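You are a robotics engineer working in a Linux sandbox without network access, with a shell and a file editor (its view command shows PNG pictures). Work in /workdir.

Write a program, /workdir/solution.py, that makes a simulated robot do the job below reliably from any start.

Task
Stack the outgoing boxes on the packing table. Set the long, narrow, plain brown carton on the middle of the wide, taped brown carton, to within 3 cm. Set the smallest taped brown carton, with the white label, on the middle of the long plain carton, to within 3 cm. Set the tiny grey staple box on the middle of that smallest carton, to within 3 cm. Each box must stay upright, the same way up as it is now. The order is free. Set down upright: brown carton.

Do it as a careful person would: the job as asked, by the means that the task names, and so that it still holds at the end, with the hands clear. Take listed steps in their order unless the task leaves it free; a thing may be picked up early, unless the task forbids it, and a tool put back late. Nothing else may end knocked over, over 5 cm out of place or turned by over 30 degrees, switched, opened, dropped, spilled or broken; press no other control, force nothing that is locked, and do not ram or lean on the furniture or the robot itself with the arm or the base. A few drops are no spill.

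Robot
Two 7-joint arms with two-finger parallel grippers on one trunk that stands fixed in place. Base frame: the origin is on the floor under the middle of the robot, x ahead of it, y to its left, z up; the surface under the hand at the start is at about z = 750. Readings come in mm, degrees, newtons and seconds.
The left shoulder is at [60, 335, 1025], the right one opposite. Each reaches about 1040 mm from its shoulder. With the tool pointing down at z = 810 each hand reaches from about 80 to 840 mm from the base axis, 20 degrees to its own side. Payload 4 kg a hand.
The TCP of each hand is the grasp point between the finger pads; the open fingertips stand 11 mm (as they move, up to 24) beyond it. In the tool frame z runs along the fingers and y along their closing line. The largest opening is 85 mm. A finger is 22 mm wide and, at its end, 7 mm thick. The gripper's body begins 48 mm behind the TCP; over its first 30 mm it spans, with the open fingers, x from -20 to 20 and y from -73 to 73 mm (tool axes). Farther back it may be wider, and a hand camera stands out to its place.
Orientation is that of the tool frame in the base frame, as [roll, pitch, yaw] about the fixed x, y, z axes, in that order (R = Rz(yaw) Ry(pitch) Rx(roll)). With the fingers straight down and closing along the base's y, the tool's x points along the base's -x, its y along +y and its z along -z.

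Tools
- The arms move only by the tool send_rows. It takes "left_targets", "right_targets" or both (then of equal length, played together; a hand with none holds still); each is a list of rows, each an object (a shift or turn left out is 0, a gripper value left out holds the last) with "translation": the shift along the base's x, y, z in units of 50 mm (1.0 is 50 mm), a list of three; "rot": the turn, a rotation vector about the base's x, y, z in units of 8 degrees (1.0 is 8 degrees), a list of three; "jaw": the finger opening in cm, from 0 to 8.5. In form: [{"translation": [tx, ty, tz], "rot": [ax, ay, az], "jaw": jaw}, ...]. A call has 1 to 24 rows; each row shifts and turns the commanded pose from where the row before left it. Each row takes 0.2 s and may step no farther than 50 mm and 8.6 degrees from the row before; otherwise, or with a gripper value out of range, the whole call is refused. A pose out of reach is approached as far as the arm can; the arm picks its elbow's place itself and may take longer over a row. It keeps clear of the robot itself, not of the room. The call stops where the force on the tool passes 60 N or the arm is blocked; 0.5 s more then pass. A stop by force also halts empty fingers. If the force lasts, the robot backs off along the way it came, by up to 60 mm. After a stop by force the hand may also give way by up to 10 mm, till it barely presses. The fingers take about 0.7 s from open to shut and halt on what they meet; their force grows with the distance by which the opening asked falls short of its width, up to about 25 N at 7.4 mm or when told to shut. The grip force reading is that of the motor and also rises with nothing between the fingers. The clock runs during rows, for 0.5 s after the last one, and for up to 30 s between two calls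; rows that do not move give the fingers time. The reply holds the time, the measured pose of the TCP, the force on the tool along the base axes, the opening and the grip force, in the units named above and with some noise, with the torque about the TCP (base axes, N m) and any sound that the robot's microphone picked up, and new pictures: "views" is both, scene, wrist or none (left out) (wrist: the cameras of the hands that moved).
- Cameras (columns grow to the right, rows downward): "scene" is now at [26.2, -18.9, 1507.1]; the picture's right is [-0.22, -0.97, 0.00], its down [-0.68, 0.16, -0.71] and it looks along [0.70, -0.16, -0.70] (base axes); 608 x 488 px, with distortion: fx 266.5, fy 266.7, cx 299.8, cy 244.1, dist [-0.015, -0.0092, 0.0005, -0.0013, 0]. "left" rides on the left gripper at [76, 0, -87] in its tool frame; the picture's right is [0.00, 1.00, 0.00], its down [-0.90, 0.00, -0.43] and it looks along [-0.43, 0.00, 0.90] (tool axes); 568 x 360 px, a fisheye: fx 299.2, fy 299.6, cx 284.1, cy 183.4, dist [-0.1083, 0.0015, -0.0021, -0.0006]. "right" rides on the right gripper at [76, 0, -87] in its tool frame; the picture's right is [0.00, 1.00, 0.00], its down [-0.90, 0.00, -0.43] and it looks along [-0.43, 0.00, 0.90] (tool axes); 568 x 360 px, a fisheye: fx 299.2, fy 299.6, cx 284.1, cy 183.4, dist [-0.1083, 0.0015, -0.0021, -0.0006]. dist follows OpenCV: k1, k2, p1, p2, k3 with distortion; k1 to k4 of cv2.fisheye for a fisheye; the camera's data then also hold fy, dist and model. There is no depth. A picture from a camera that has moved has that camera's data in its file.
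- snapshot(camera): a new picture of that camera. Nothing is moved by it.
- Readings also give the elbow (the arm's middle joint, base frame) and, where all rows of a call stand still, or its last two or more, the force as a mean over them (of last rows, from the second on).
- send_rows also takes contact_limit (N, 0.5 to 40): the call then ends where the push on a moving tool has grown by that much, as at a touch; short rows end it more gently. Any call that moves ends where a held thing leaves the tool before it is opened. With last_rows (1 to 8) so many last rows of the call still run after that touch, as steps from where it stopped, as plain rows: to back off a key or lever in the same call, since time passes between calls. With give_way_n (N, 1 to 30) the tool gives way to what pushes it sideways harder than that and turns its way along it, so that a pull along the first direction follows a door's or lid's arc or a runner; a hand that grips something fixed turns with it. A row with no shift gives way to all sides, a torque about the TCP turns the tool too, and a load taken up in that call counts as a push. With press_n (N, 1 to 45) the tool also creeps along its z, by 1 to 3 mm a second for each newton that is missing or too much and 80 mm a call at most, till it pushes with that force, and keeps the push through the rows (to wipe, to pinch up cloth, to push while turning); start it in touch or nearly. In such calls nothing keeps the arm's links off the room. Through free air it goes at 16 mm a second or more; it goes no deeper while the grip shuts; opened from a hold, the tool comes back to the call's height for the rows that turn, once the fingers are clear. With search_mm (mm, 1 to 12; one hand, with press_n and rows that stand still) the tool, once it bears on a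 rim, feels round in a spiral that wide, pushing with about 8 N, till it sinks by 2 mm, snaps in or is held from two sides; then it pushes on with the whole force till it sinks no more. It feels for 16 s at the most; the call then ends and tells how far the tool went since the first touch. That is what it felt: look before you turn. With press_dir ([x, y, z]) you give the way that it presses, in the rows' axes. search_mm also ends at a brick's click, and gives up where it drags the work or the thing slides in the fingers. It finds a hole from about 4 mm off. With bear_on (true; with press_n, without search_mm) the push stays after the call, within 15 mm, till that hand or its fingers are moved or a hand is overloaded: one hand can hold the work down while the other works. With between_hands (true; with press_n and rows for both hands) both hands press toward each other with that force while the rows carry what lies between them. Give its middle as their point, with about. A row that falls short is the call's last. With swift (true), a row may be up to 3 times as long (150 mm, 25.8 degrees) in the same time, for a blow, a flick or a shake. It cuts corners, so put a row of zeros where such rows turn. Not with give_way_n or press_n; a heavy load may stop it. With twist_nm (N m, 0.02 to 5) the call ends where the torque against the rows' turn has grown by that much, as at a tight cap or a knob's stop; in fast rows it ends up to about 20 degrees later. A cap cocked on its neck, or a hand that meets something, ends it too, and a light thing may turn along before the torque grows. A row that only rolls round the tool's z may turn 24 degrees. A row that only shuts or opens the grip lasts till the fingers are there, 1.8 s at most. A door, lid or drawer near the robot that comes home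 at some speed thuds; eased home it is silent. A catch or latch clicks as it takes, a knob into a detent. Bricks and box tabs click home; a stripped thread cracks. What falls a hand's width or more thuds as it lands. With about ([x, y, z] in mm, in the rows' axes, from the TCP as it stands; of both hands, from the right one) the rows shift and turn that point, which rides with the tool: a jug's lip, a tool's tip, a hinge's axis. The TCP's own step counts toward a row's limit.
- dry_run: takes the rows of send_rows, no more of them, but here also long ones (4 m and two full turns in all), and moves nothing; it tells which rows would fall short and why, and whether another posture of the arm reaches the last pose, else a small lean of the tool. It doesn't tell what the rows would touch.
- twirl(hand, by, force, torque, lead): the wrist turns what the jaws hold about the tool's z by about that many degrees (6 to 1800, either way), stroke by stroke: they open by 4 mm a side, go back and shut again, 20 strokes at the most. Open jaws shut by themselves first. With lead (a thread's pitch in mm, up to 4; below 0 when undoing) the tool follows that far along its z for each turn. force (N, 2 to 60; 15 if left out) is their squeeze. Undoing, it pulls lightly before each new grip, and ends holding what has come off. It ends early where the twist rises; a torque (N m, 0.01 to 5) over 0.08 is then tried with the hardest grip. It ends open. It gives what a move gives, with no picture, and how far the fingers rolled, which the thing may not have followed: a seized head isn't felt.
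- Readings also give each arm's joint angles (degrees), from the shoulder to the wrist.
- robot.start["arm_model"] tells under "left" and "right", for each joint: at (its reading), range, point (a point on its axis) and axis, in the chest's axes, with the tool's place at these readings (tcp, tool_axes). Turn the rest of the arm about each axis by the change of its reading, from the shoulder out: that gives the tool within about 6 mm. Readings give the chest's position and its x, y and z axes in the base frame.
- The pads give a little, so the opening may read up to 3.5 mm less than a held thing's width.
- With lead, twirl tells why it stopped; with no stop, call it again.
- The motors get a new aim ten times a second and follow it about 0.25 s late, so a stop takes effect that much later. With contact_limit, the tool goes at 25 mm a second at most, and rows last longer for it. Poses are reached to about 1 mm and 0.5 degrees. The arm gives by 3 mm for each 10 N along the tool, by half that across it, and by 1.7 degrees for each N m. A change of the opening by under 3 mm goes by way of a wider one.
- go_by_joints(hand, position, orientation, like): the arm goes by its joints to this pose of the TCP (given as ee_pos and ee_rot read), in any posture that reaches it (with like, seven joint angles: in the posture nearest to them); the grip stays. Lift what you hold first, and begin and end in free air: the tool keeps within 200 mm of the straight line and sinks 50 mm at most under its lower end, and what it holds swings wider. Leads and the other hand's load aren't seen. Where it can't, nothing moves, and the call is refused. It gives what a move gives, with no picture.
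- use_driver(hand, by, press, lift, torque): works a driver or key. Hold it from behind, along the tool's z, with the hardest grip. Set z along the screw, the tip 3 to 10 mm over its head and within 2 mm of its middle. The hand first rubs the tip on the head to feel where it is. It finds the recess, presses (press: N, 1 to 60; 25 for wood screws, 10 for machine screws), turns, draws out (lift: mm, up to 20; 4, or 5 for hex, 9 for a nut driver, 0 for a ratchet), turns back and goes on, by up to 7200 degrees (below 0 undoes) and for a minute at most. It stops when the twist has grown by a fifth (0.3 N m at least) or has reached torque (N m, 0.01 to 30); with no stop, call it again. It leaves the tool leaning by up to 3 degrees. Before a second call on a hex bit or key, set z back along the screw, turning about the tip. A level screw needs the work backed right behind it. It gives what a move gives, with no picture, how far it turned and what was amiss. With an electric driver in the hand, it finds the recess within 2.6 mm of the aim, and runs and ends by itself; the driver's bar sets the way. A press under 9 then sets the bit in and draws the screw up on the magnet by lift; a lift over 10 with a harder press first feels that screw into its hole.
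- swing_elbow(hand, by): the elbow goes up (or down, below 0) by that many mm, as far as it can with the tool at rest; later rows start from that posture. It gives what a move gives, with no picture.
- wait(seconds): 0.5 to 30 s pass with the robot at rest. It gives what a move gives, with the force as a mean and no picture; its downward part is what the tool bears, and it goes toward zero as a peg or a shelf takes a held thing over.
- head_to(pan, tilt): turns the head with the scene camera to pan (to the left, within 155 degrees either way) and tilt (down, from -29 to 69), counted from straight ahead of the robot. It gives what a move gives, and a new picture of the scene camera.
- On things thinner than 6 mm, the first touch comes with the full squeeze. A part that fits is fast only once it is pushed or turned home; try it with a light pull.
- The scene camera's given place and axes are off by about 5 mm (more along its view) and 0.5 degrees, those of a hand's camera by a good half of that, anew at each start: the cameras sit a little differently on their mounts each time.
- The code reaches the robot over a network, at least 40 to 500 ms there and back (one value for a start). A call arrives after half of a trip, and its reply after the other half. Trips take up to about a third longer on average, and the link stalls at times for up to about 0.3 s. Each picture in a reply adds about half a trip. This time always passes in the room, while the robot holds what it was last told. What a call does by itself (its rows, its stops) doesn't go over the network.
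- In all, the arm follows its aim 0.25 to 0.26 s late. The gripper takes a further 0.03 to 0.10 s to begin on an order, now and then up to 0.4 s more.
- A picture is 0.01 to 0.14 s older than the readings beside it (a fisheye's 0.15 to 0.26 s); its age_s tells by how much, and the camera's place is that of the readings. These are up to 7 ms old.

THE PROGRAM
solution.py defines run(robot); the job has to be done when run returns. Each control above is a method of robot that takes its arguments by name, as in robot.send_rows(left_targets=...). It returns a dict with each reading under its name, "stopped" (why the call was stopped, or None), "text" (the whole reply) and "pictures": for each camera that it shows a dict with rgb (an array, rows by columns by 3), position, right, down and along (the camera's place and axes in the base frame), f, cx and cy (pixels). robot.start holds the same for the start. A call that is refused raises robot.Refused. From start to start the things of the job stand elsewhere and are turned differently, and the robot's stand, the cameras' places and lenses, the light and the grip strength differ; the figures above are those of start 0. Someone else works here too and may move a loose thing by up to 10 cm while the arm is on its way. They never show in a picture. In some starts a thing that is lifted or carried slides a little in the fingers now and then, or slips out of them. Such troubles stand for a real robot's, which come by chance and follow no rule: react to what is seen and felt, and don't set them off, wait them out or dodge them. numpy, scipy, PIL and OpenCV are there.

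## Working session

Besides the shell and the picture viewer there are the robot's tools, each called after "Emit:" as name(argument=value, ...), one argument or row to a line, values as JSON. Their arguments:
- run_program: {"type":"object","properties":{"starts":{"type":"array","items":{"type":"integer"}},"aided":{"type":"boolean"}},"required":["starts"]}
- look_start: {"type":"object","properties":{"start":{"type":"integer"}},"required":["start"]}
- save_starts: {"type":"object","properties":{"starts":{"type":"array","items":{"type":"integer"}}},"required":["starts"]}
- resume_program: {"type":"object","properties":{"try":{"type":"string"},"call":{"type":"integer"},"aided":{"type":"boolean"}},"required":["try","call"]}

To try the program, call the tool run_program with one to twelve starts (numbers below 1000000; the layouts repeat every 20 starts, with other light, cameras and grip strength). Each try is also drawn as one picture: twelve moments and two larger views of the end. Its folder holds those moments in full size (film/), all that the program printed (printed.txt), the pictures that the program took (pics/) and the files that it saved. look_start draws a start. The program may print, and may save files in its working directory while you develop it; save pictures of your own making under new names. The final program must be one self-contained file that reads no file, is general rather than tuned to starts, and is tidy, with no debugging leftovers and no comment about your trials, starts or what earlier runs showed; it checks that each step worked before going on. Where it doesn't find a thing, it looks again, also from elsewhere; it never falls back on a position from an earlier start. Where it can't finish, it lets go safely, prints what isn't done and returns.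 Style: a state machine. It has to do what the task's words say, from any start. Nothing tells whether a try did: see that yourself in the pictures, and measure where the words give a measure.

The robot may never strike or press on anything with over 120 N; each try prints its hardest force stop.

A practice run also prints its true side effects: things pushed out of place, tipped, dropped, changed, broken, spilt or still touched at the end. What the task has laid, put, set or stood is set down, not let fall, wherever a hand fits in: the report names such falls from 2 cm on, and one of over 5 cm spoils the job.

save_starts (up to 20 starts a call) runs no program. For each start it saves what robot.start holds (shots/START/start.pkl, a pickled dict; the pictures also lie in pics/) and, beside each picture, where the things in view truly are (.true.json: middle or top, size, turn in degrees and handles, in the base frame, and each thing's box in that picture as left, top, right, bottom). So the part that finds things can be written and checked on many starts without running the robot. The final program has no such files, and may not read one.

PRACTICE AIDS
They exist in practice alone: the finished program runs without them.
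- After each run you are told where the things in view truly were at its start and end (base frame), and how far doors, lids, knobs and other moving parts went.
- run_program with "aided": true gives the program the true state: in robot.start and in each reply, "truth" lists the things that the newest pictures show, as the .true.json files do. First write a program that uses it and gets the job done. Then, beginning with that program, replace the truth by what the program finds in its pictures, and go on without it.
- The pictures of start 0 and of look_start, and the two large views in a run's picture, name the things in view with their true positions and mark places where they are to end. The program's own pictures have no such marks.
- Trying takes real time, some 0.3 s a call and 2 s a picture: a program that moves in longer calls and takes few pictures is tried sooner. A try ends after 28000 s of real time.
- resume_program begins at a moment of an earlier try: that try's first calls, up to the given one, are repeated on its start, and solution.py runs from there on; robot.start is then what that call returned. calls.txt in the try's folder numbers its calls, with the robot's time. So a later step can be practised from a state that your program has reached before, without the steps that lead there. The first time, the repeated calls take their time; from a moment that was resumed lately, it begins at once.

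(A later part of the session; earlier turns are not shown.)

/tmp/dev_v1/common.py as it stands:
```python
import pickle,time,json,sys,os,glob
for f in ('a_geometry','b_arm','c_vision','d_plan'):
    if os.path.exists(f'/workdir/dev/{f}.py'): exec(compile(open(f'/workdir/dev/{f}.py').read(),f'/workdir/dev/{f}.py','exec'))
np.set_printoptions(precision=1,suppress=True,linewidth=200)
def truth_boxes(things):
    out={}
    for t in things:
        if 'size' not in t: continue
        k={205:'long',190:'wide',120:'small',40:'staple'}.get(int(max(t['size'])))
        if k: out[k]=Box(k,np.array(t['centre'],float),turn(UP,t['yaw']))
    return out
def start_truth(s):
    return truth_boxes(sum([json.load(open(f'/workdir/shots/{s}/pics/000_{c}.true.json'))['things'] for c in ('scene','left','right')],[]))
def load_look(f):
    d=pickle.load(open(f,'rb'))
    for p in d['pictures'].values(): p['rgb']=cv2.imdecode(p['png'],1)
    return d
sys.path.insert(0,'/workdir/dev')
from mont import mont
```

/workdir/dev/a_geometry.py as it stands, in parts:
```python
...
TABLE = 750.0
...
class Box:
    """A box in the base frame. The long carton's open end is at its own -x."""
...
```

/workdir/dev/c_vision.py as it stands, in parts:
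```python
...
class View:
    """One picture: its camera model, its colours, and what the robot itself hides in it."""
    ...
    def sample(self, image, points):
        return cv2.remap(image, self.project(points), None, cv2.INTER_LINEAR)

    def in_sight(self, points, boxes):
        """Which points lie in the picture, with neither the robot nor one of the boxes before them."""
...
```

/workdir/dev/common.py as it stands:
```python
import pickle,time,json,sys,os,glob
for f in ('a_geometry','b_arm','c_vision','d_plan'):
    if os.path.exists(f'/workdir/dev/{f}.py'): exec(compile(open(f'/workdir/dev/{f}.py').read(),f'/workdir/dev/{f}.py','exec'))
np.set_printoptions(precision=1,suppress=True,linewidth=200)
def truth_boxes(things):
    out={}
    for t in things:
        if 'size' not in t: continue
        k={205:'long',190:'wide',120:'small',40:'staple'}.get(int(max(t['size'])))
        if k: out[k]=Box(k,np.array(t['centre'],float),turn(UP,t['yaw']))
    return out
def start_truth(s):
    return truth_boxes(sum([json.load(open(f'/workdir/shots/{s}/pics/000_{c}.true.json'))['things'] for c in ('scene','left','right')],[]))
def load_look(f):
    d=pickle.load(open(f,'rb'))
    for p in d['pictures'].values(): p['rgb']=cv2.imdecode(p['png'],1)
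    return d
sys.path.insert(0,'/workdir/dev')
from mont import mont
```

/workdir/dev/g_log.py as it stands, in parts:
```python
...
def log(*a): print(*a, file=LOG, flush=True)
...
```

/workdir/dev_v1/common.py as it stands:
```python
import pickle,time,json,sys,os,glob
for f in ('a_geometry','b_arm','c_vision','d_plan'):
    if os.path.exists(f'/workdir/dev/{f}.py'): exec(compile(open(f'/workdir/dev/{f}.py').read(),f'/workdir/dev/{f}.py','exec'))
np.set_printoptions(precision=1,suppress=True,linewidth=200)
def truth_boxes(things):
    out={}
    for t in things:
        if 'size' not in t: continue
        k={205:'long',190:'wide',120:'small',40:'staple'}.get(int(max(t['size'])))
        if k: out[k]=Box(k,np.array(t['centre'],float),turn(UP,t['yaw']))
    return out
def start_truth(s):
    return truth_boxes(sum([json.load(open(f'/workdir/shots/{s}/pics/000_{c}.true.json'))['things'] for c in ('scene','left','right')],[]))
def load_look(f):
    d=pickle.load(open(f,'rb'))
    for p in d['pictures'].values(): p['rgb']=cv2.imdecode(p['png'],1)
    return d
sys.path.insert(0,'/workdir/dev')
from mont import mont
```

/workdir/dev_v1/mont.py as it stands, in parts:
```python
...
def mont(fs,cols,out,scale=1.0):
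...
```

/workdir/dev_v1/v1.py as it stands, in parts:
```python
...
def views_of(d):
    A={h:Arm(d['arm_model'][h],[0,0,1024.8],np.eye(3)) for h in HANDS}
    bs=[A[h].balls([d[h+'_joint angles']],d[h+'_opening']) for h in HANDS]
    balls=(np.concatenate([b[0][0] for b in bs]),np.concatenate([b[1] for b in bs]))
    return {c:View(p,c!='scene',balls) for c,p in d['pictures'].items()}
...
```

```bash
cd /workdir; cut -c1-230 runs/017_start410/log.txt | head -130; head -30 runs/017_start434/log.txt | cut -c1-230
```

```text
PREPARE 
     1.5 head r [435.6, -147.5, 1104.7] [0.0, 0.3, 0.2] 85.1 0.0  
    11.1 go_b l [440.4, 390.3, 1200.2] [-1.3, -0.7, 0.3] 85.3 0.2  
    15.1 go_b r [440.1, -389.6, 1199.9] [0.6, 0.7, 0.0] 85.1 0.2  
SURVEY 
   look 00 | wi [547. -19. 798.] y18 q0.57 s6 | lo [516. 435. 807.] y-90 q0.60 s7 | sm [ 518. -207.  780.] y90 q0.57 s6 | st [715.  49. 759.] y-164 q0.56 s7  cpu 6.8
   upright cpu 10.3
CHOOSE 
HOVER staple staple->small right pointing [0.17, 0.05, -0.98] closing [0.27, -0.96, 0.0]
    53.6 go_b r [690.3, 42.5, 974.2] [-0.4, 0.5, 1.0] 85.1 0.0  
    54.9 send r [690.4, 42.1, 974.2] [-0.1, -0.1, -0.5] 62.5 0.1  
CLOSE_IN staple 
   look 01 | wi [547. -23. 798.] y18 q0.58 s7 | lo [515. 435. 807.] y-90 q0.59 s7 | sm [ 517. -211.  780.] y91 q0.55 s14 | st [716.  46. 759.] y-166 q0.57 s4  cpu 5.2
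    68.4 send r [702.9, 42.7, 843.4] [0.1, 0.5, -0.3] 62.5 0.1  
CLOSE_IN staple 
   look 02 | wi [549. -24. 798.] y18 q0.56 s8 | lo [516. 434. 807.] y-90 q0.54 s8 | sm [ 517. -209.  780.] y91 q0.53 s15 | st [716.  45. 759.] y-165 q0.56 s4  cpu 4.5
    76.7 send r [702.9, 42.8, 843.9] [0.2, -0.1, 0.3] 62.5 0.1  
GRIP staple 
    78.5 send r [706.0, 42.2, 823.7] [-0.1, 0.0, 0.2] 62.5 0.0  
    81.3 send r [713.3, 43.7, 779.9] [0.2, -0.3, 0.4] 62.5 0.1  
    82.8 send r [713.4, 44.1, 780.4] [0.0, 0.4, 0.2] 30.2 6.7  
    84.1 send r [713.5, 44.2, 780.4] [-0.5, 0.0, 0.4] 30.2 18.9  
CARRY staple 
    86.5 send r [711.2, 44.3, 867.1] [-0.6, -0.3, -0.4] 30.2 18.9  
    89.1 send r [712.3, -111.7, 867.7] [0.3, -0.2, -0.1] 16.2 0.1 stopped in row 7 (right hand): the held thing left the tool; the commanded pose is now the measured one 
LET_GO staple 
    90.6 send r [712.3, -111.7, 867.3] [0.4, 0.0, -0.6] 61.9 0.0  
    92.6 send r [700.8, -114.0, 930.1] [0.0, -0.7, -0.1] 61.9 0.1  
   look 03 | wi [548. -23. 798.] y18 q0.55 s7 | lo [516. 434. 807.] y-90 q0.54 s8 | sm [ 516. -211.  780.] y91 q0.55 s11 | st [712. -14. 759.] y-165 q0.60 s4  cpu 3.8
WITHDRAW staple 
   100.0 send r [697.7, -114.3, 974.3] [-0.5, 0.4, 0.2] 61.9 0.1  
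   106.0 go_b r [439.9, -389.7, 1200.5] [-0.7, 0.3, 0.0] 61.9 0.0  
SURVEY staple 
   look 04 | wi [547. -18. 798.] y18 q0.57 s6 | lo [516. 435. 807.] y-90 q0.59 s7 | sm [ 517. -207.  780.] y90 q0.56 s6 | st [712. -11. 759.] y-168 q0.62 s7  cpu 3.8
   upright cpu 10.0
CHOOSE staple 
HOVER staple staple->small right pointing [0.17, 0.04, -0.98] closing [0.25, -0.97, 0.0]
   140.9 go_b r [688.6, -20.7, 973.7] [-0.4, 0.8, -0.3] 61.9 0.1  
   142.1 send r [688.2, -20.3, 973.8] [-0.1, 0.0, -0.3] 61.9 0.1  
CLOSE_IN staple 
   look 05 | wi [547. -22. 798.] y18 q0.58 s6 | lo [516. 435. 807.] y-90 q0.58 s7 | sm [ 517. -211.  780.] y91 q0.55 s14 | st [713. -15. 759.] y-165 q0.56 s5  cpu 4.4
   154.8 send r [698.2, -18.0, 840.7] [0.2, -0.2, -0.8] 61.9 0.0  
CLOSE_IN staple 
   look 06 | wi [548. -23. 798.] y18 q0.56 s8 | lo [516. 434. 807.] y-90 q0.54 s8 | sm [ 517. -211.  780.] y91 q0.54 s14 | st [712. -16. 759.] y-165 q0.54 s4  cpu 4.7
   163.3 send r [698.3, -19.8, 843.9] [0.1, 0.7, 0.1] 61.9 0.1  
GRIP staple 
   165.1 send r [701.9, -19.1, 822.2] [1.2, -0.3, -0.3] 61.9 0.0  
   168.0 send r [708.8, -18.7, 779.9] [-0.2, -0.2, 0.3] 61.9 0.1  
   170.0 send r [708.9, -18.8, 780.3] [0.7, 0.1, 0.8] 29.8 6.3  
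   171.1 send r [708.9, -17.5, 780.4] [0.7, 0.3, -0.4] 29.8 19.1  
CARRY staple 
   173.4 send r [709.5, -16.8, 868.4] [-0.1, 0.1, 0.2] 29.8 19.8  
   175.8 send r [706.9, -112.7, 866.5] [-0.6, 0.1, -0.1] 16.5 0.0 stopped in row 5 (right hand): the held thing left the tool; the commanded pose is now the measured one 
LET_GO staple 
   177.3 send r [706.9, -112.7, 866.3] [-0.4, -1.2, 0.2] 61.7 0.0  
   179.5 send r [696.3, -115.7, 931.6] [-0.3, -0.4, 0.3] 61.9 0.0  
   look 07 | wi [547. -22. 798.] y18 q0.55 s7 | lo [516. 434. 807.] y-90 q0.53 s8 | sm [ 516. -211.  780.] y91 q0.55 s11 | st [ 706. -100.  759.] y-173 q0.57 s4  cpu 4.5
WITHDRAW staple 
   187.4 send r [691.9, -115.8, 975.0] [0.9, 0.5, 0.9] 61.9 0.0  
   193.4 go_b r [440.1, -390.0, 1200.5] [-0.6, 0.7, -0.1] 61.9 0.0  
SURVEY staple 
   look 08 | wi [547. -19. 798.] y18 q0.57 s6 | lo [516. 436. 807.] y-90 q0.60 s7 | sm [ 517. -206.  780.] y90 q0.56 s6 | st [706. -96. 759.] y-172 q0.62 s7  cpu 4.5
   upright cpu 10.3
CHOOSE staple 
HOVER staple staple->small right pointing [-0.05, 0.42, -0.91] closing [-0.99, -0.12, 0.0]
   226.7 go_b r [712.8, -158.8, 973.6] [-0.4, 0.6, 0.9] 61.9 0.1  
   227.8 send r [712.7, -158.9, 973.6] [-0.5, 0.2, 0.4] 61.7 0.1  
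CLOSE_IN staple 
   look 09 | wi [544. -22. 798.] y18 q0.63 s6 | lo [514. 434. 807.] y-91 q0.58 s8 | sm [ 509. -213.  780.] y90 q0.63 s6 | st [ 702. -102.  759.] y-173 q0.62 s5  cpu 4.6
   240.9 send r [710.6, -132.7, 838.2] [-0.6, -0.9, 0.2] 61.7 0.0  
CLOSE_IN staple 
   look 10 | wi [546. -24. 798.] y18 q0.60 s7 | lo [517. 434. 807.] y-91 q0.54 s9 | sm [ 515. -215.  780.] y91 q0.60 s10 | st [ 702. -102.  759.] y-174 q0.59 s4  cpu 5.0
   249.4 send r [710.8, -132.8, 838.7] [0.5, 0.2, -0.2] 61.7 0.1  
GRIP staple 
   251.2 send r [708.5, -124.8, 819.8] [-0.1, -0.2, -0.3] 61.7 0.0  
   254.1 send r [706.8, -106.5, 779.3] [0.3, 0.2, 0.1] 61.7 0.2  
   256.1 send r [706.8, -106.6, 779.8] [0.6, -0.4, -0.4] 40.0 7.9  
   257.4 send r [706.9, -106.6, 779.8] [-0.3, -0.1, 0.0] 40.0 19.2  
CARRY staple 
   259.5 send r [706.2, -104.8, 867.5] [0.0, 0.0, -0.8] 40.0 18.6  
   262.2 send r [510.8, -219.2, 868.8] [-0.4, 0.4, 0.1] 40.0 19.0  
   look 11 | wi [547. -23. 798.] y18 q0.61 s8 | lo [517. 434. 807.] y-90 q0.54 s8 | sm [ 513. -213.  780.] y90 q0.63 s5  cpu 3.7
SET_DOWN staple 
   269.4 send r [513.8, -218.6, 869.7] [0.4, 0.4, 0.1] 40.0 18.9  
   272.4 send r [513.3, -218.4, 839.9] [-0.7, 0.1, 1.5] 40.0 18.8 stopped in row 10 (right hand): the force on the tool changed by as much as was asked; the commanded pose now  
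LET_GO staple 
   273.8 send r [513.3, -218.3, 839.8] [0.0, -0.6, 0.6] 62.1 0.1  
   275.9 send r [516.3, -246.1, 898.1] [0.2, -0.6, 0.0] 62.1 0.0  
   look 12 | wi [546. -22. 798.] y18 q0.58 s7 | lo [517. 434. 807.] y-90 q0.55 s8 | sm [ 513. -211.  780.] y89 q0.64 s4 | st [ 512. -213.  819.] y-172 q0.55 s6  cpu 6.0
WITHDRAW staple 
   285.4 send r [517.4, -260.4, 974.0] [0.4, 0.5, -0.4] 62.1 0.1  
   294.8 go_b r [440.5, -390.3, 1199.9] [1.2, -0.1, 0.7] 62.1 0.1  
SURVEY staple 
   look 13 | wi [548. -19. 798.] y18 q0.57 s6 | lo [516. 435. 807.] y-90 q0.60 s7 | sm [ 517. -206.  780.] y90 q0.52 s8 | st [ 515. -208.  819.] y-173 q0.52 s6  cpu 6.0
   upright cpu 10.2
CHOOSE staple 
HOVER long long->wide left pointing [0.5, -0.87, 0.0] closing [0.0, 0.0, 1.0]
   319.1 go_b l [469.5, 604.6, 973.6] [0.8, -0.1, -1.0] 85.3 0.1  
   320.6 send l [469.6, 604.3, 973.8] [-0.5, 0.1, 0.2] 42.4 0.0  
CLOSE_IN long 
   look 14 | wi [547. -15. 798.] y18 q0.55 s8 | lo [513. 431. 807.] y-90 q0.68 s6 | sm [ 518. -207.  780.] y90 q0.48 s8 | st [ 516. -208.  819.] y-173 q0.53 s7  cpu 5.3
   333.4 send l [466.5, 599.6, 861.6] [0.7, -0.7, 0.2] 42.4 0.0  
CLOSE_IN long 
   look 15 | wi [548. -15. 798.] y18 q0.53 s8 | lo [510. 432. 807.] y-91 q0.68 s8 | sm [ 518. -207.  780.] y90 q0.48 s8 | st [ 515. -208.  819.] y-174 q0.54 s7  cpu 5.7
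   342.7 send l [466.6, 599.6, 861.8] [-0.2, -0.5, -0.1] 42.4 0.0  
GRIP long 
   345.7 send l [491.9, 555.8, 861.9] [0.7, 1.0, -0.4] 42.4 0.0  
   348.6 send l [513.4, 516.8, 862.3] [-0.5, -0.4, 0.3] 42.4 0.1  
   350.1 send l [513.2, 517.2, 862.4] [-0.3, 0.4, 0.3] 2.7 15.6  
CARRY long 
   352.9 send l [512.4, 519.0, 985.8] [0.2, 0.1, -0.1] 0.0 16.2 stopped in row 6 (left hand): the held thing left the tool; the commanded pose is now the measured one 
LET_GO long 
   354.4 send l [512.4, 519.0, 985.5] [0.2, 0.4, 0.3] 41.4 0.1  
   356.7 send l [464.7, 602.0, 983.9] [0.0, 1.1, -0.2] 41.7 0.2  
   look 16 | wi [547. -16. 798.] y18 q0.50 s8 | lo [511. 447. 807.] y-90 q0.68 s6 | sm [ 518. -207.  780.] y90 q0.48 s8 | st [ 515. -208.  819.] y-172 q0.53 s7  cpu 5.4
WITHDRAW long 
   365.4 send l [464.7, 603.3, 983.4] [-0.2, -1.1, -0.5] 41.5 0.0  
   369.6 go_b l [440.3, 389.6, 1200.2] [0.5, 0.0, 0.0] 41.5 0.1  
SURVEY long 
   look 17 | wi [548. -19. 798.] y18 q0.56 s6 | lo [514. 454. 807.] y-90 q0.60 s10 | sm [ 518. -207.  780.] y90 q0.53 s7 | st [ 515. -209.  819.] y-172 q0.51 s6  cpu 4.4
   upright cpu 7.2
CHOOSE long 
HOVER long long->wide left pointing [0.5, -0.87, 0.0] closing [0.0, 0.0, 1.0]
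   388.9 go_b l [464.5, 616.5, 973.6] [0.2, -0.7, -0.6] 41.5 0.1  
   390.0 send l [464.8, 616.1, 974.1] [0.0, 0.5, -0.3] 41.5 0.0  
CLOSE_IN long 
   look 18 | wi [547. -15. 798.] y18 q0.55 s8 | lo [511. 447. 807.] y-90 q0.69 s6 | sm [ 518. -206.  780.] y90 q0.48 s8 | st [ 515. -208.  819.] y-172 q0.54 s7  cpu 5.3
   402.8 send l [463.9, 617.2, 863.2] [-0.2, -0.4, 0.2] 41.5 0.1  
CLOSE_IN long 
   look 19 | wi [548. -15. 798.] y18 q0.52 s8 | lo [511. 448. 807.] y-90 q0.68 s8 | sm [ 518. -207.  780.] y90 q0.48 s8 | st [ 515. -208.  819.] y-172 q0.54 s7  cpu 4.8
PREPARE 
     1.3 head r [419.3, -188.9, 1123.9] [0.5, -0.2, 0.1] 85.3 0.0  
     5.8 go_b l [439.8, 390.9, 1200.3] [0.3, 0.0, 0.6] 85.1 0.1  
     9.9 go_b r [439.7, -390.1, 1200.3] [0.0, -1.5, -0.8] 85.3 0.0  
SURVEY 
   look 00 | wi [672. -90. 798.] y8 q0.41 s8 | lo [625. 390. 807.] y-90 q0.42 s8 | none | st [851. -28. 759.] y28 q0.49 s9  cpu 4.9
   upright cpu 5.8
LOOK_ELSEWHERE 
    27.6 go_b r [655.3, -157.0, 1149.8] [-0.6, 0.0, 0.6] 85.3 0.1  
   look 01 | wi [672. -94. 798.] y8 q0.49 s6 | lo [625. 391. 807.] y-90 q0.50 s7 | sm [ 558. -310.  780.] y91 q0.43 s9 | st [854. -27. 759.] y30 q0.50 s7  cpu 4.6
   upright cpu 6.1
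    45.3 go_b r [440.2, -389.6, 1200.3] [0.2, 0.5, 0.4] 85.3 0.0  
CHOOSE 
HOVER staple staple->small left pointing [0.28, -0.82, -0.5] closing [-0.94, -0.33, 0.0]
    52.6 go_b l [819.7, 71.6, 974.2] [-0.9, -0.6, 1.0] 85.1 0.1  
    54.0 send l [819.5, 71.6, 974.2] [0.8, 0.2, -0.2] 62.4 0.2  
CLOSE_IN staple 
   look 02 | wi [673. -95. 798.] y8 q0.49 s6 | lo [623. 396. 807.] y-91 q0.36 s16 | sm [ 556. -306.  780.] y89 q0.44 s8 | st [856. -32. 759.] y27 q0.49 s5  cpu 5.4
    69.1 send l [837.2, 34.6, 806.4] [-0.1, 0.0, 0.4] 62.4 0.0  
CLOSE_IN staple 
   look 03 | wi [674. -95. 798.] y8 q0.52 s6 | lo [623. 395. 807.] y-91 q0.37 s17 | sm [ 553. -301.  780.] y90 q0.37 s10 | st [856. -33. 759.] y30 q0.57 s4  cpu 6.6
    79.2 send l [834.3, 30.7, 807.7] [-0.5, -0.5, 0.1] 62.4 0.1  
GRIP staple 
    80.9 send l [840.4, 14.1, 797.2] [-0.2, 0.2, 0.3] 62.4 0.1  
    83.6 send l [852.5, -21.5, 775.9] [0.0, -0.8, -0.5] 62.4 0.2  
    85.1 send l [852.6, -21.5, 776.3] [-0.2, 0.2, 0.7] 43.4 21.5  
CARRY staple 
    87.4 send l [851.5, -22.3, 863.2] [0.3, -1.6, 0.3] 43.4 22.4  
    90.3 send l [851.5, -192.9, 862.3] [1.0, -0.4, -0.2] 43.4 21.8  
    94.4 send l [548.4, -294.9, 862.8] [-0.8, -0.5, -0.4] 43.2 21.1  
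```

View /workdir/runs/017_start454/film.png

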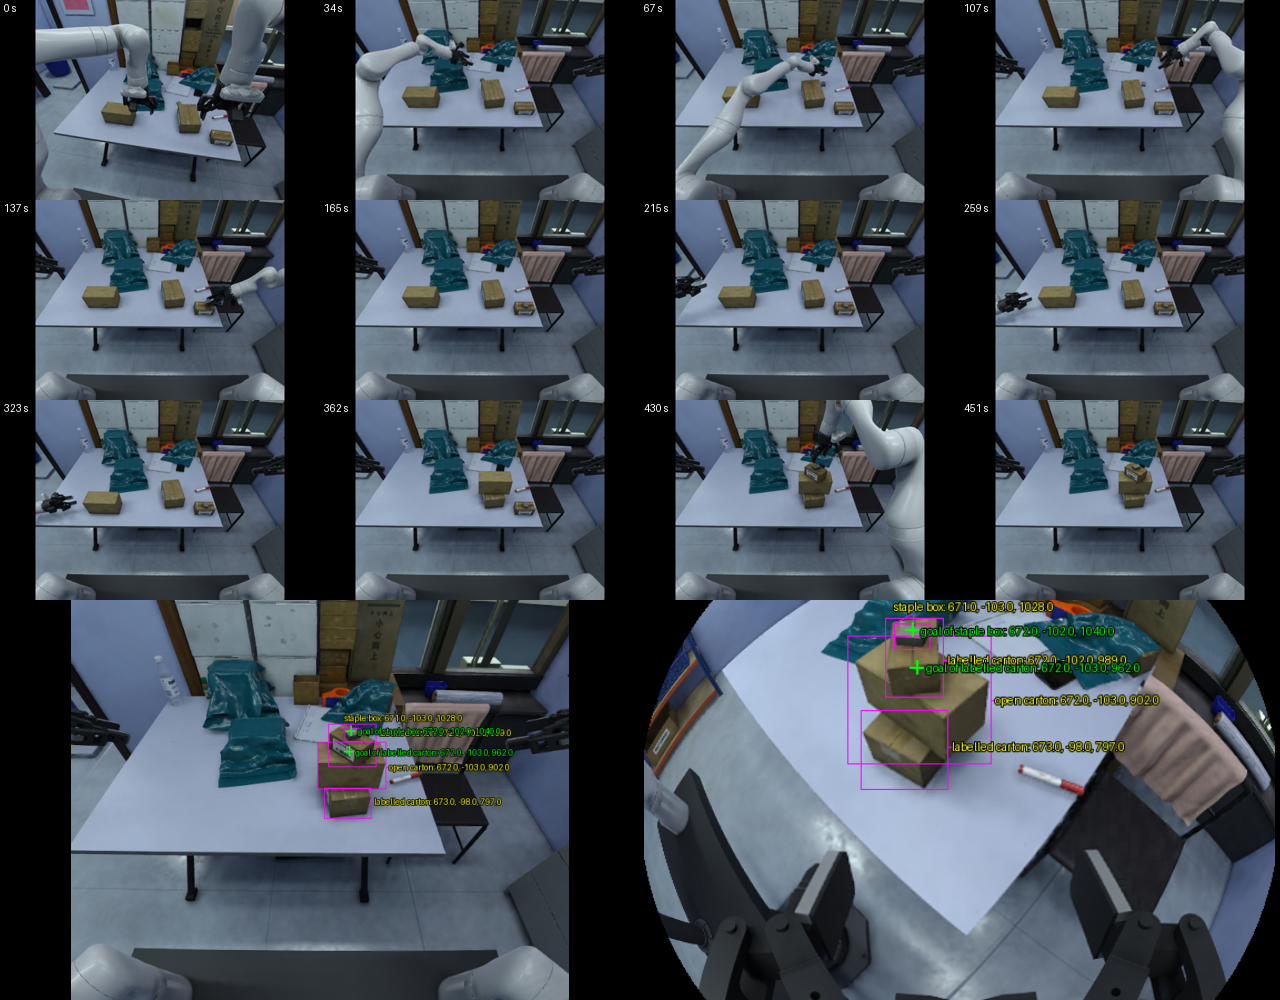

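```bash
cd /workdir; grep -n look runs/017_start434/log.txt | cut -c1-220; ls runs/017_start434 runs/017_start434/pics | head -60; cat dev/show.py
```

```text
6:   look 00 | wi [672. -90. 798.] y8 q0.41 s8 | lo [625. 390. 807.] y-90 q0.42 s8 | none | st [851. -28. 759.] y28 q0.49 s9  cpu 4.9
10:   look 01 | wi [672. -94. 798.] y8 q0.49 s6 | lo [625. 391. 807.] y-90 q0.50 s7 | sm [ 558. -310.  780.] y91 q0.43 s9 | st [854. -27. 759.] y30 q0.50 s7  cpu 4.6
18:   look 02 | wi [673. -95. 798.] y8 q0.49 s6 | lo [623. 396. 807.] y-91 q0.36 s16 | sm [ 556. -306.  780.] y89 q0.44 s8 | st [856. -32. 759.] y27 q0.49 s5  cpu 5.4
21:   look 03 | wi [674. -95. 798.] y8 q0.52 s6 | lo [623. 395. 807.] y-91 q0.37 s17 | sm [ 553. -301.  780.] y90 q0.37 s10 | st [856. -33. 759.] y30 q0.57 s4  cpu 6.6
31:   look 04 | wi [672. -92. 798.] y9 q0.50 s10 | lo [623. 396. 807.] y-91 q0.45 s16 | sm [ 554. -301.  780.] y90 q0.44 s12  cpu 2.9
38:   look 05 | wi [672. -91. 798.] y9 q0.49 s8 | lo [623. 395. 807.] y-91 q0.44 s16 | sm [ 558. -306.  780.] y90 q0.46 s5 | st [ 557. -304.  819.] y57 q0.58 s4  cpu 5.0
43:   look 06 | wi [673. -91. 798.] y8 q0.43 s7 | lo [626. 390. 807.] y-90 q0.44 s8 | sm [ 556. -302.  780.] y91 q0.40 s8 | st [ 555. -303.  819.] y57 q0.48 s6  cpu 6.4
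50:   look 07 | wi [669. -90. 798.] y9 q0.45 s8 | lo [622. 383. 807.] y-90 q0.55 s7 | sm [ 553. -301.  780.] y90 q0.34 s10 | st [ 554. -303.  819.] y57 q0.49 s7  cpu 6.4
53:   look 08 | wi [672. -89. 798.] y9 q0.39 s9 | lo [625. 382. 807.] y-90 q0.47 s9 | sm [ 553. -301.  780.] y90 q0.34 s10 | st [ 554. -302.  819.] y56 q0.50 s7  cpu 6.0
62:   look 09 | wi [672. -91. 798.] y8 q0.34 s18 | sm [ 553. -301.  780.] y90 q0.34 s10 | st [ 554. -303.  819.] y57 q0.47 s7  cpu 4.2
69:   look 10 | wi [ 671. -102.  798.] y8 q0.43 s13 | lo [672. -90. 902.] y-91 q0.58 s6 | sm [ 553. -301.  780.] y90 q0.34 s10 | st [ 554. -302.  819.] y57 q0.50 s7  cpu 4.5
74:   look 11 | wi [673. -92. 798.] y8 q0.32 s21 | lo [673. -88. 902.] y-90 q0.51 s7 | sm [ 556. -302.  780.] y91 q0.40 s9 | st [ 554. -303.  819.] y57 q0.49 s6  cpu 5.1
81:   look 12 | wi [682. -93. 798.] y8 q0.37 s12 | lo [679. -93. 902.] y-89 q0.43 s10 | sm [ 563. -306.  780.] y90 q0.44 s6 | st [ 563. -305.  819.] y59 q0.46 s6  cpu 8.0
84:   look 13 | wi [675. -99. 798.] y8 q0.25 s39 UNSEEN | lo [676. -91. 902.] y-89 q0.40 s12 | sm [ 562. -304.  780.] y90 q0.51 s4 | st [ 561. -302.  819.] y57 q0.48 s6  cpu 6.7
94:   look 14 | wi [ 676. -100.  798.] y9 q0.25 s38 UNSEEN | lo [682. -96. 902.] y-90 q0.38 s12  cpu 4.8
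101:   look 15 | wi [ 677. -102.  798.] y8 q0.36 s17 | lo [681. -96. 902.] y-91 q0.42 s9 | sm [675. -93. 989.] y45 q0.52 s4 | st [ 677.  -92. 1028.] y14 q0.51 s6  cpu 6.9
106:   look 16 | wi [673. -92. 798.] y8 q0.31 s23 | lo [673. -86. 902.] y-90 q0.47 s8 | sm [668. -86. 989.] y45 q0.49 s8 | st [ 668.  -85. 1028.] y16 q0.43 s7  cpu 6.7
runs/017_start434:
calls.txt
film
film.png
log.txt
look_00.pkl
look_01.pkl
look_02.pkl
look_03.pkl
look_04.pkl
look_05.pkl
look_06.pkl
look_07.pkl
look_08.pkl
look_09.pkl
look_10.pkl
look_11.pkl
look_12.pkl
look_13.pkl
look_14.pkl
look_15.pkl
look_16.pkl
pics
printed.txt
solution.py

runs/017_start434/pics:
000_left.json
000_left.png
000_right.json
000_right.png
000_scene.json
000_scene.png
001_scene.json
001_scene.png
005_scene.json
005_scene.png
006_left.json
006_left.png
007_right.json
007_right.png
010_scene.json
010_scene.png
011_left.json
011_left.png
012_right.json
012_right.png
018_scene.json
018_scene.png
019_left.json
019_left.png
020_right.json
020_right.png
023_scene.json
023_scene.png
024_left.json
024_left.png
025_right.json
025_right.png
036_scene.json
exec(open('dev/v1.py').read().split("if __name__")[0])
# show.py look.pkl name [zoom] : crops round the box, truth green, belief magenta
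ims=[]
name=sys.argv[1]; R=int(sys.argv[2])
for f in sys.argv[3:]:
    d=load_look(f); V=views_of(d); T=truth_boxes(d['truth']); B={n:Box(n,*v) for n,v in d['belief'].items()}
    ref=(T.get(name) or B[name])
    for c,v in V.items():
        im=d['pictures'][c]['rgb'][...,::-1].copy(); u=v.project(ref.pos[None,None])[0,0].astype(int)
        k=240//R
        M=np.float32([[k,0,240-k*u[0]],[0,k,240-k*u[1]]])
        big=cv2.warpAffine(im,M,(480,480),flags=cv2.INTER_CUBIC)
        for D,col in ((T,(0,255,0)),(B,(255,0,255))):
            if name in D:
                b=D[name]; uv=v.project(outline(SIZES[name],12)[0]@b.rot.T+b.pos).reshape(12,-1,2)*k+M[:,2]
                cv2.polylines(big,[(p*8).astype(np.int32) for p in uv],False,col,1,cv2.LINE_AA,3)
        cv2.putText(big,f[9:]+' '+c,(3,14),0,0.5,(0,255,255),1); ims.append(big)
        for lab,D in (('true',T),('belief',B)):
            if name in D:
                s=measure([v],D[name],[b for n,b in B.items() if n!=name]); print(f[9:],c,lab,'q%.2f v%.2f'%(s.quality,s.in_sight))
mont(ims,3,'pics/w.png')
```

```bash
cd /workdir; cat dev/v1.py; python3 - <<'EOF'
exec(open('dev/v1.py').read().split("if __name__")[0])
d=load_look('runs/017_start434/look_00.pkl'); V=views_of(d); ims=[]
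for c,v in V.items():
    im=d['pictures'][c]['rgb'][...,::-1].copy(); ims.append(cv2.resize(im,(600,420)))
for c,v in V.items():
    l=v.likeness; im=(np.dstack([l[...,1],v.tones[...,2]*0.3,l[...,0]])*255).astype(np.uint8); ims.append(cv2.resize(im,(600,420)))
mont(ims,3,'pics/w434.png')
EOF
```

```text
exec(open('dev/common.py').read())
def views_of(d):
    A={h:Arm(d['arm_model'][h],[0,0,1024.8],np.eye(3)) for h in HANDS}
    bs=[A[h].balls([d[h+'_joint angles']],d[h+'_opening']) for h in HANDS]
    balls=(np.concatenate([b[0][0] for b in bs]),np.concatenate([b[1] for b in bs]))
    return {c:View(p,c!='scene',balls) for c,p in d['pictures'].items()}
def draw(im,v,b,col):
    P=outline(SIZES[b.name],12)[0]@b.rot.T+b.pos
    uv=v.project(P).reshape(12,-1,2)
    cv2.polylines(im,[(u*8).astype(np.int32) for u in uv],False,col,1,cv2.LINE_AA,3)
if __name__=='__main__':
    ims=[]
    for run,k,c in (('005_start5',0,'right'),('005_start8',12,'right'),('005_start7',4,'left'),('005_start3',7,'scene')):
        d=load_look(f'runs/{run}/look_{k:02d}.pkl'); t=time.time(); V=views_of(d); print(time.time()-t); v=V[c]
        im=d['pictures'][c]['rgb'][...,::-1].copy()
        im[v.clear_range<5000]=im[v.clear_range<5000]//2+np.uint8([0,0,100])
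        for b in truth_boxes(d['truth']).values(): draw(im,v,b,(0,255,0))
        ims+=[im[-360:,:568] if c!='scene' else im[40:400,:568]]+[cv2.cvtColor((v.layers[...,i]*255).astype(np.uint8),cv2.COLOR_GRAY2BGR)[(40 if c=='scene' else 0):,:568][:360] for i in (2,3)]
    mont(ims,3,'pics/w.png',0.9)
```

View /workdir/pics/w434.png

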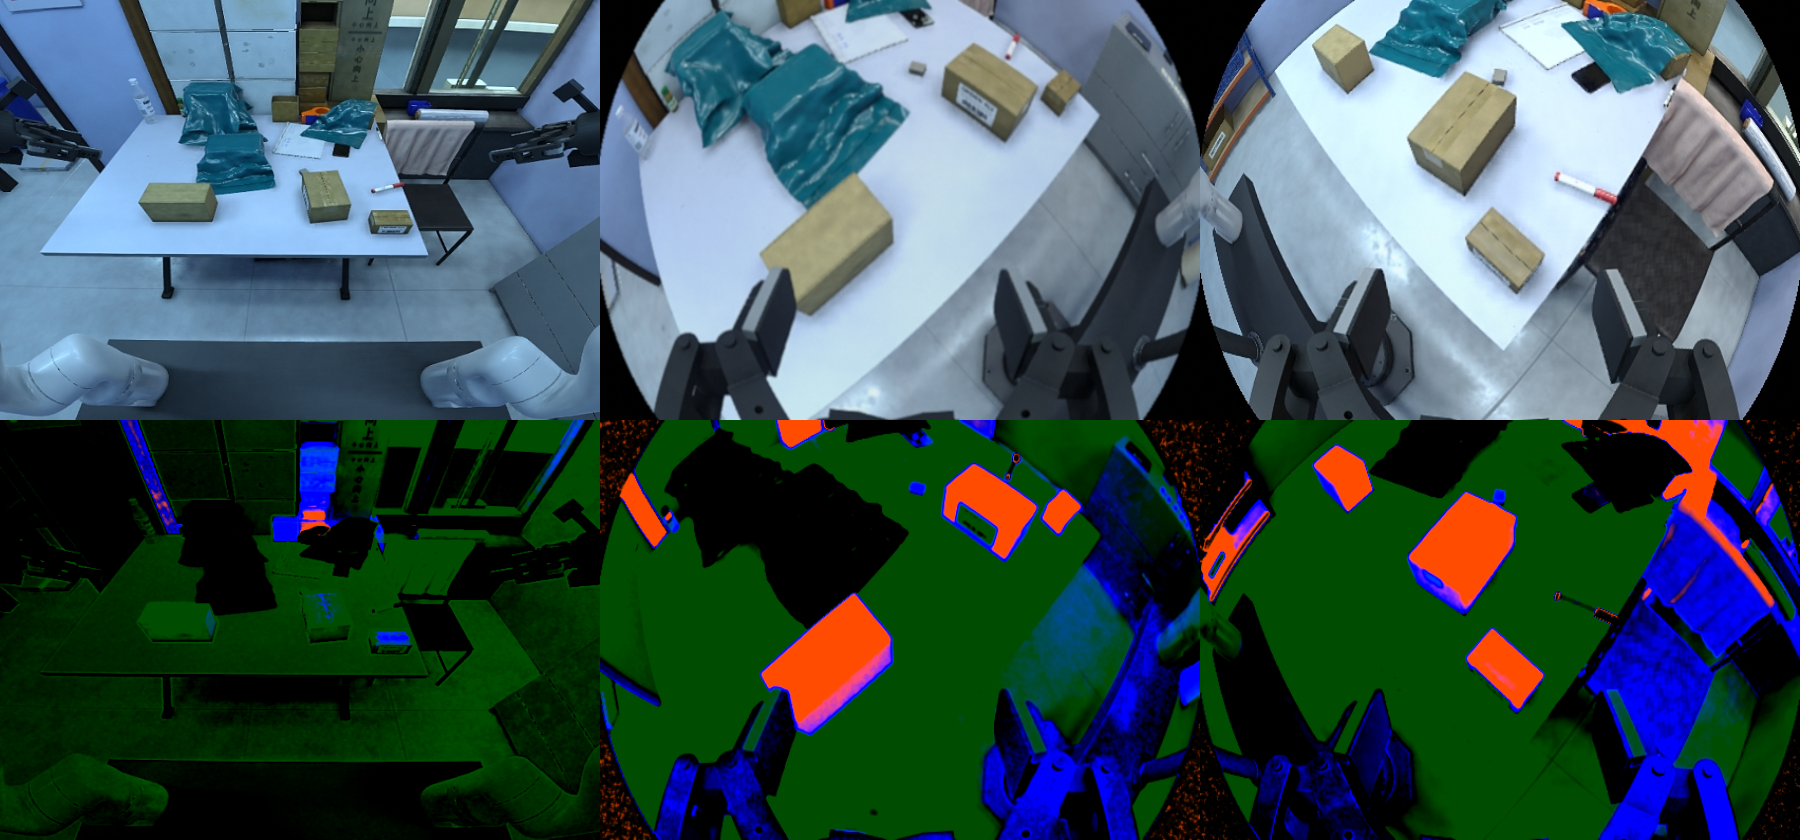

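Emit:
save_starts(
  starts=[500,501,502,503,504,505,506,507,508,509,510,511,512,513,514,515,516,517,518,519],
)

```text
shots/500: start.pkl, pics/000_scene.true.json, pics/000_right.true.json, pics/000_left.true.json
shots/501: start.pkl, pics/000_scene.true.json, pics/000_right.true.json, pics/000_left.true.json
shots/502: start.pkl, pics/000_scene.true.json, pics/000_right.true.json, pics/000_left.true.json
shots/503: start.pkl, pics/000_scene.true.json, pics/000_right.true.json, pics/000_left.true.json
shots/504: start.pkl, pics/000_scene.true.json, pics/000_right.true.json, pics/000_left.true.json
shots/505: start.pkl, pics/000_scene.true.json, pics/000_right.true.json, pics/000_left.true.json
shots/506: start.pkl, pics/000_scene.true.json, pics/000_right.true.json, pics/000_left.true.json
shots/507: start.pkl, pics/000_scene.true.json, pics/000_right.true.json, pics/000_left.true.json
shots/508: start.pkl, pics/000_scene.true.json, pics/000_right.true.json, pics/000_left.true.json
shots/509: start.pkl, pics/000_scene.true.json, pics/000_right.true.json, pics/000_left.true.json
shots/510: start.pkl, pics/000_scene.true.json, pics/000_right.true.json, pics/000_left.true.json
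shots/511: start.pkl, pics/000_scene.true.json, pics/000_right.true.json, pics/000_left.true.json
shots/512: start.pkl, pics/000_scene.true.json, pics/000_right.true.json, pics/000_left.true.json
shots/513: start.pkl, pics/000_scene.true.json, pics/000_right.true.json, pics/000_left.true.json
shots/514: start.pkl, pics/000_scene.true.json, pics/000_right.true.json, pics/000_left.true.json
shots/515: start.pkl, pics/000_scene.true.json, pics/000_right.true.json, pics/000_left.true.json
shots/516: start.pkl, pics/000_scene.true.json, pics/000_right.true.json, pics/000_left.true.json
shots/517: start.pkl, pics/000_scene.true.json, pics/000_right.true.json, pics/000_left.true.json
shots/518: start.pkl, pics/000_scene.true.json, pics/000_right.true.json, pics/000_left.true.json
shots/519: start.pkl, pics/000_scene.true.json, pics/000_right.true.json, pics/000_left.true.json
```

```bash
cd /workdir; ls shots | wc -l; ls runs | wc -l; ls runs/*/look_00.pkl | wc -l; ls runs/*/look_*.pkl | wc -l; du -sh runs
```

```text
40
129
113
2550
5.4G	runs
```

```bash
cd /workdir; cat > dev/w1.py <<'EOF'
exec(open('dev/v1.py').read().split("if __name__")[0])
# collect the table samples of every saved picture
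out=[]
orig=View.describe
def grab(self,rgb):
    red, green, blue = np.moveaxis(np.log(rgb + 12), -1, 0)
    table = np.mgrid[350:950:10, -450:600:10, TABLE:TABLE + 1].reshape(3, 1, -1).T
    ok=self.in_sight(table, ())
    self.spots=self.sample(np.dstack([green, red-blue, red-green]), table)[ok]; self.tp=table[ok]
    return np.zeros((2,2,3)),np.zeros((2,2,2))
View.describe=grab
part=int(sys.argv[1])
fs=sorted(glob.glob('runs/*/look_*.pkl'))[part::2]
for f in fs:
    try:
        d=load_look(f); V=views_of(d)
    except Exception as e: continue
    B=[Box(n,*v) for n,v in d.get('belief',{}).items()]
    for c,v in V.items():
        free=v.in_sight(v.tp[:,None],B)[:,0] if len(v.tp) else np.zeros(0,bool)
        out.append((f,c,d.get('tag',''),v.spots.astype(np.float16),free))
pickle.dump(out,open(f'/tmp/spots{part}.pkl','wb')); print(len(out))
EOF
export OMP_NUM_THREADS=1; time (timeout 570 python3 dev/w1.py 0 & timeout 570 python3 dev/w1.py 1; wait)
```

```text
3825
3825
real	5m9.488s
user	7m26.394s
sys	2m18.394s
```

```bash
cd /workdir; cat > dev/w2.py <<'EOF'
import pickle,numpy as np,collections
np.set_printoptions(precision=2,suppress=True,linewidth=200)
D=[(f,c,t,s.astype(np.float32),fr) for p in (0,1) for f,c,t,s,fr in pickle.load(open(f'/tmp/spots{p}.pkl','rb'))]
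D.sort(key=lambda d:d[:2])
def old(spots):
    plain = spots[(np.abs(spots[:, 1] + 0.1) < 0.25) & (np.abs(spots[:, 2]) < 0.2) & (spots[:, 0] > 4.2)]
    white = np.array([5.1, -0.1, -0.05])
    if len(plain) > 20: white = np.median(plain[plain[:, 0] >= np.median(plain[:, 0])], axis=0)
    return white
def ref(spots,free):
    s=spots[free]
    if len(s)<30: return None
    return np.median(s[s[:,0]>=np.percentile(s[:,0],60)],axis=0)
if __name__=='__main__':
    first={}
    for f,c,t,s,fr in D:
        if f.endswith('look_00.pkl') and len(s)>500: first[(f.split('/')[1].split('_')[1],c)]=(ref(s,fr),old(s),s)
    for c in ('scene','left','right'):
        W=np.array([v[0] for k,v in first.items() if k[1]==c]); print(c,len(W),'mean',W.mean(0),'sd',W.std(0),'min',W.min(0),'max',W.max(0))
    for k,(r,o,s) in sorted(first.items(),key=lambda kv:kv[1][0][1])[:14]:
        rel=s-r; card=rel[(rel[:,1]>0.28)&(rel[:,2]>0)&(rel[:,2]<0.3)]
        print(k,r,o,'card',np.median(card,0),len(card))
    n=collections.Counter()
    for f,c,t,s,fr in D:
        k=(f.split('/')[1].split('_')[1],c)
        if k in first and len(s):
            e=np.abs(old(s)-first[k][0])
            if e[1]>0.12 or e[2]>0.08: n[k]+=1
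    print(n)
EOF
python3 dev/w2.py
```

```text
scene 68 mean [ 5.23 -0.14 -0.06] sd [0.1  0.08 0.04] min [ 4.99 -0.47 -0.25] max [5.48 0.09 0.07]
left 68 mean [ 5.36 -0.13 -0.05] sd [0.12 0.06 0.04] min [ 4.92 -0.26 -0.13] max [5.59 0.01 0.03]
right 68 mean [ 5.39 -0.13 -0.05] sd [0.1  0.06 0.04] min [ 5.2  -0.28 -0.13] max [ 5.59 -0.    0.01]
('start434', 'scene') [ 5.35 -0.47 -0.25] [ 5.05  0.05 -0.13] card [-0.39  0.51  0.12] 1111
('start416', 'right') [ 5.41 -0.28 -0.13] [ 5.41 -0.28 -0.13] card [-0.39  0.47  0.14] 839
('start419', 'right') [ 5.29 -0.26 -0.11] [ 5.29 -0.26 -0.11] card [-0.43  0.52  0.15] 825
('start34', 'left') [ 5.32 -0.26 -0.13] [ 5.32 -0.26 -0.13] card [-0.39  0.54  0.14] 917
('start337', 'scene') [ 5.38 -0.26 -0.13] [ 5.38 -0.26 -0.13] card [-0.39  0.51  0.13] 974
('start5', 'scene') [ 5.43 -0.25 -0.11] [ 5.43 -0.25 -0.11] card [-0.38  0.49  0.12] 936
('start417', 'left') [ 5.26 -0.25 -0.1 ] [ 5.25 -0.25 -0.1 ] card [-0.41  0.53  0.14] 861
('start419', 'scene') [ 5.23 -0.24 -0.1 ] [ 5.23 -0.24 -0.1 ] card [-0.47  0.56  0.15] 997
('start416', 'scene') [ 4.99 -0.24 -0.1 ] [ 4.99 -0.24 -0.1 ] card [-0.43  0.53  0.13] 1070
('start213', 'left') [ 5.33 -0.24 -0.11] [ 5.32 -0.24 -0.11] card [-0.4   0.51  0.13] 990
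('start223', 'right') [ 5.3  -0.24 -0.12] [ 5.3  -0.24 -0.12] card [-0.33  0.49  0.13] 924
('start415', 'right') [ 5.32 -0.24 -0.09] [ 5.31 -0.24 -0.08] card [-0.4   0.53  0.15] 906
('start454', 'left') [ 5.27 -0.23 -0.1 ] [ 5.27 -0.23 -0.1 ] card [-0.44  0.54  0.14] 976
('start306', 'scene') [ 5.22 -0.23 -0.1 ] [ 5.22 -0.23 -0.1 ] card [-0.43  0.58  0.14] 1011
Counter({('start434', 'scene'): 17, ('start410', 'left'): 5, ('start5', 'left'): 3, ('start54', 'left'): 2, ('start434', 'left'): 1})
```

```bash
cd /workdir; cat > dev/w3.py <<'EOF'
exec(open('dev/w2.py').read().split("if __name__")[0])
first={}
key=lambda f,c:(f.split('/')[1].split('_')[1],c)
for f,c,t,s,fr in D:
    if f.endswith('look_00.pkl') and len(s)>500: first[key(f,c)]=ref(s,fr)
def top(plain): return np.median(plain[plain[:, 0] >= np.median(plain[:, 0])], axis=0)
DEF=np.array([5.1,-0.1,-0.05])
def B(p,w):
    def est(s,prior=None):
        if len(s)<=20: return DEF
        blue=s[:,0]+s[:,2]-s[:,1]
        plain=s[(blue>max(np.percentile(blue,p)-w,4.3))]
        return top(plain) if len(plain)>20 else DEF
    return est
def C(s,prior):
    plain=s[(np.abs(s[:,1]-prior[1])<0.2)&(np.abs(s[:,2]-prior[2])<0.15)&(s[:,0]>prior[0]-1.0)]
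    return top(plain) if len(plain)>20 else prior
E={'old':lambda s,p:old(s),'B95/.5':B(95,.5),'B90/.4':B(90,.4),'B98/.5':B(98,.5),'C':C}
for cast in ([0,0,0],[0,-0.35,-0.18],[0,0.35,0.18],[-0.6,0,0]):
    cast=np.float32(cast); print('cast',cast)
    for n,e in E.items():
        err=[];who=[]
        for f,c,t,s,fr in D[::1 if not cast.any() else 3]:
            if key(f,c) in first:
                r=first[key(f,c)]+cast; err.append(e(s+cast,r)-r); who.append((f,c,t,len(s)))
        err=np.array(err); bad=(np.abs(err[:,1])>0.12)|(np.abs(err[:,2])>0.08)
        print('  %-8s'%n,'bad',bad.sum(),'of',len(err),'light pct',np.percentile(err[:,0],[0,1,50,99,100]),'warm',np.percentile(err[:,1],[0,1,50,99,100]))
        if not cast.any() and n in('B95/.5',):
            for i in np.nonzero(bad)[0][:14]: print('       ',who[i],err[i])
EOF
OMP_NUM_THREADS=1 python3 dev/w3.py
```

```text
cast [0. 0. 0.]
  old      bad 28 of 7650 light pct [-0.7  -0.21 -0.01  0.11  0.18] warm [-0.22 -0.08 -0.    0.05  0.58]
  B95/.5   bad 12 of 7650 light pct [-0.46 -0.19 -0.    0.11  0.19] warm [-0.22 -0.07 -0.    0.04  0.1 ]
        ('runs/011_start54/look_06.pkl', 'left', 'CLOSE_IN long', 3954) [-0.08 -0.12 -0.07]
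        ('runs/011_start54/look_07.pkl', 'left', 'CLOSE_IN long', 4391) [-0.1  -0.12 -0.07]
        ('runs/014_start5/look_06.pkl', 'left', 'CLOSE_IN long', 3669) [-0.2  -0.15 -0.05]
        ('runs/014_start5/look_07.pkl', 'left', 'CLOSE_IN long', 3573) [-0.15 -0.14 -0.05]
        ('runs/014_start5/look_08.pkl', 'left', 'LET_GO long', 3199) [-0.18 -0.16 -0.05]
        ('runs/017_start410/look_14.pkl', 'left', 'CLOSE_IN long', 4990) [-0.1 -0.2 -0.1]
        ('runs/017_start410/look_15.pkl', 'left', 'CLOSE_IN long', 4886) [-0.12 -0.22 -0.11]
        ('runs/017_start410/look_16.pkl', 'left', 'LET_GO long', 5048) [-0.03 -0.12 -0.1 ]
        ('runs/017_start410/look_18.pkl', 'left', 'CLOSE_IN long', 5097) [-0.12 -0.2  -0.1 ]
        ('runs/017_start410/look_19.pkl', 'left', 'CLOSE_IN long', 4915) [-0.1  -0.2  -0.11]
        ('runs/017_start434/look_07.pkl', 'left', 'CLOSE_IN long', 3925) [-0.01 -0.12 -0.05]
        ('runs/017_start434/look_08.pkl', 'left', 'CLOSE_IN long', 4281) [-0.   -0.12 -0.05]
  B90/.4   bad 11 of 7650 light pct [-0.47 -0.2  -0.    0.11  0.19] warm [-0.22 -0.07 -0.    0.04  0.1 ]
  B98/.5   bad 12 of 7650 light pct [-0.33 -0.19 -0.    0.11  0.19] warm [-0.22 -0.07 -0.    0.04  0.1 ]
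  C        bad 11 of 7650 light pct [-0.47 -0.2  -0.01  0.11  0.18] warm [-0.19 -0.08 -0.    0.04  0.1 ]
cast [ 0.   -0.35 -0.18]
  old      bad 2442 of 2550 light pct [-1.09 -0.99 -0.32 -0.08  0.18] warm [0.01 0.02 0.53 0.6  0.63]
  B95/.5   bad 12 of 2550 light pct [-0.46 -0.19 -0.03  0.11  0.16] warm [-0.22 -0.09 -0.    0.03  0.1 ]
  B90/.4   bad 11 of 2550 light pct [-0.47 -0.2  -0.02  0.11  0.16] warm [-0.22 -0.09 -0.    0.03  0.1 ]
  B98/.5   bad 12 of 2550 light pct [-0.33 -0.19 -0.02  0.11  0.16] warm [-0.22 -0.09 -0.    0.03  0.1 ]
  C        bad 11 of 2550 light pct [-0.47 -0.19 -0.03  0.11  0.16] warm [-0.19 -0.09 -0.    0.03  0.1 ]
cast [0.   0.35 0.18]
  old      bad 1700 of 2550 light pct [-0.99 -0.64 -0.35  0.07  0.18] warm [-0.46 -0.43 -0.15  0.    0.02]
  B95/.5   bad 12 of 2550 light pct [-0.46 -0.19 -0.03  0.11  0.16] warm [-0.22 -0.09 -0.    0.03  0.1 ]
  B90/.4   bad 11 of 2550 light pct [-0.47 -0.19 -0.02  0.11  0.16] warm [-0.22 -0.09 -0.    0.03  0.1 ]
  B98/.5   bad 12 of 2550 light pct [-0.33 -0.19 -0.02  0.11  0.16] warm [-0.22 -0.09 -0.    0.03  0.1 ]
  C        bad 11 of 2550 light pct [-0.47 -0.19 -0.03  0.11  0.16] warm [-0.19 -0.09 -0.    0.03  0.1 ]
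cast [-0.6  0.   0. ]
  old      bad 12 of 2550 light pct [-0.31 -0.18 -0.02  0.11  0.16] warm [-0.22 -0.08 -0.    0.03  0.1 ]
  B95/.5   bad 12 of 2550 light pct [-0.31 -0.18 -0.02  0.11  0.16] warm [-0.22 -0.09 -0.    0.03  0.1 ]
  B90/.4   bad 12 of 2550 light pct [-0.31 -0.18 -0.02  0.11  0.16] warm [-0.21 -0.09 -0.    0.03  0.1 ]
  B98/.5   bad 12 of 2550 light pct [-0.31 -0.18 -0.02  0.11  0.16] warm [-0.22 -0.09 -0.    0.03  0.1 ]
  C        bad 11 of 2550 light pct [-0.47 -0.19 -0.03  0.11  0.16] warm [-0.19 -0.09 -0.    0.03  0.1 ]
```

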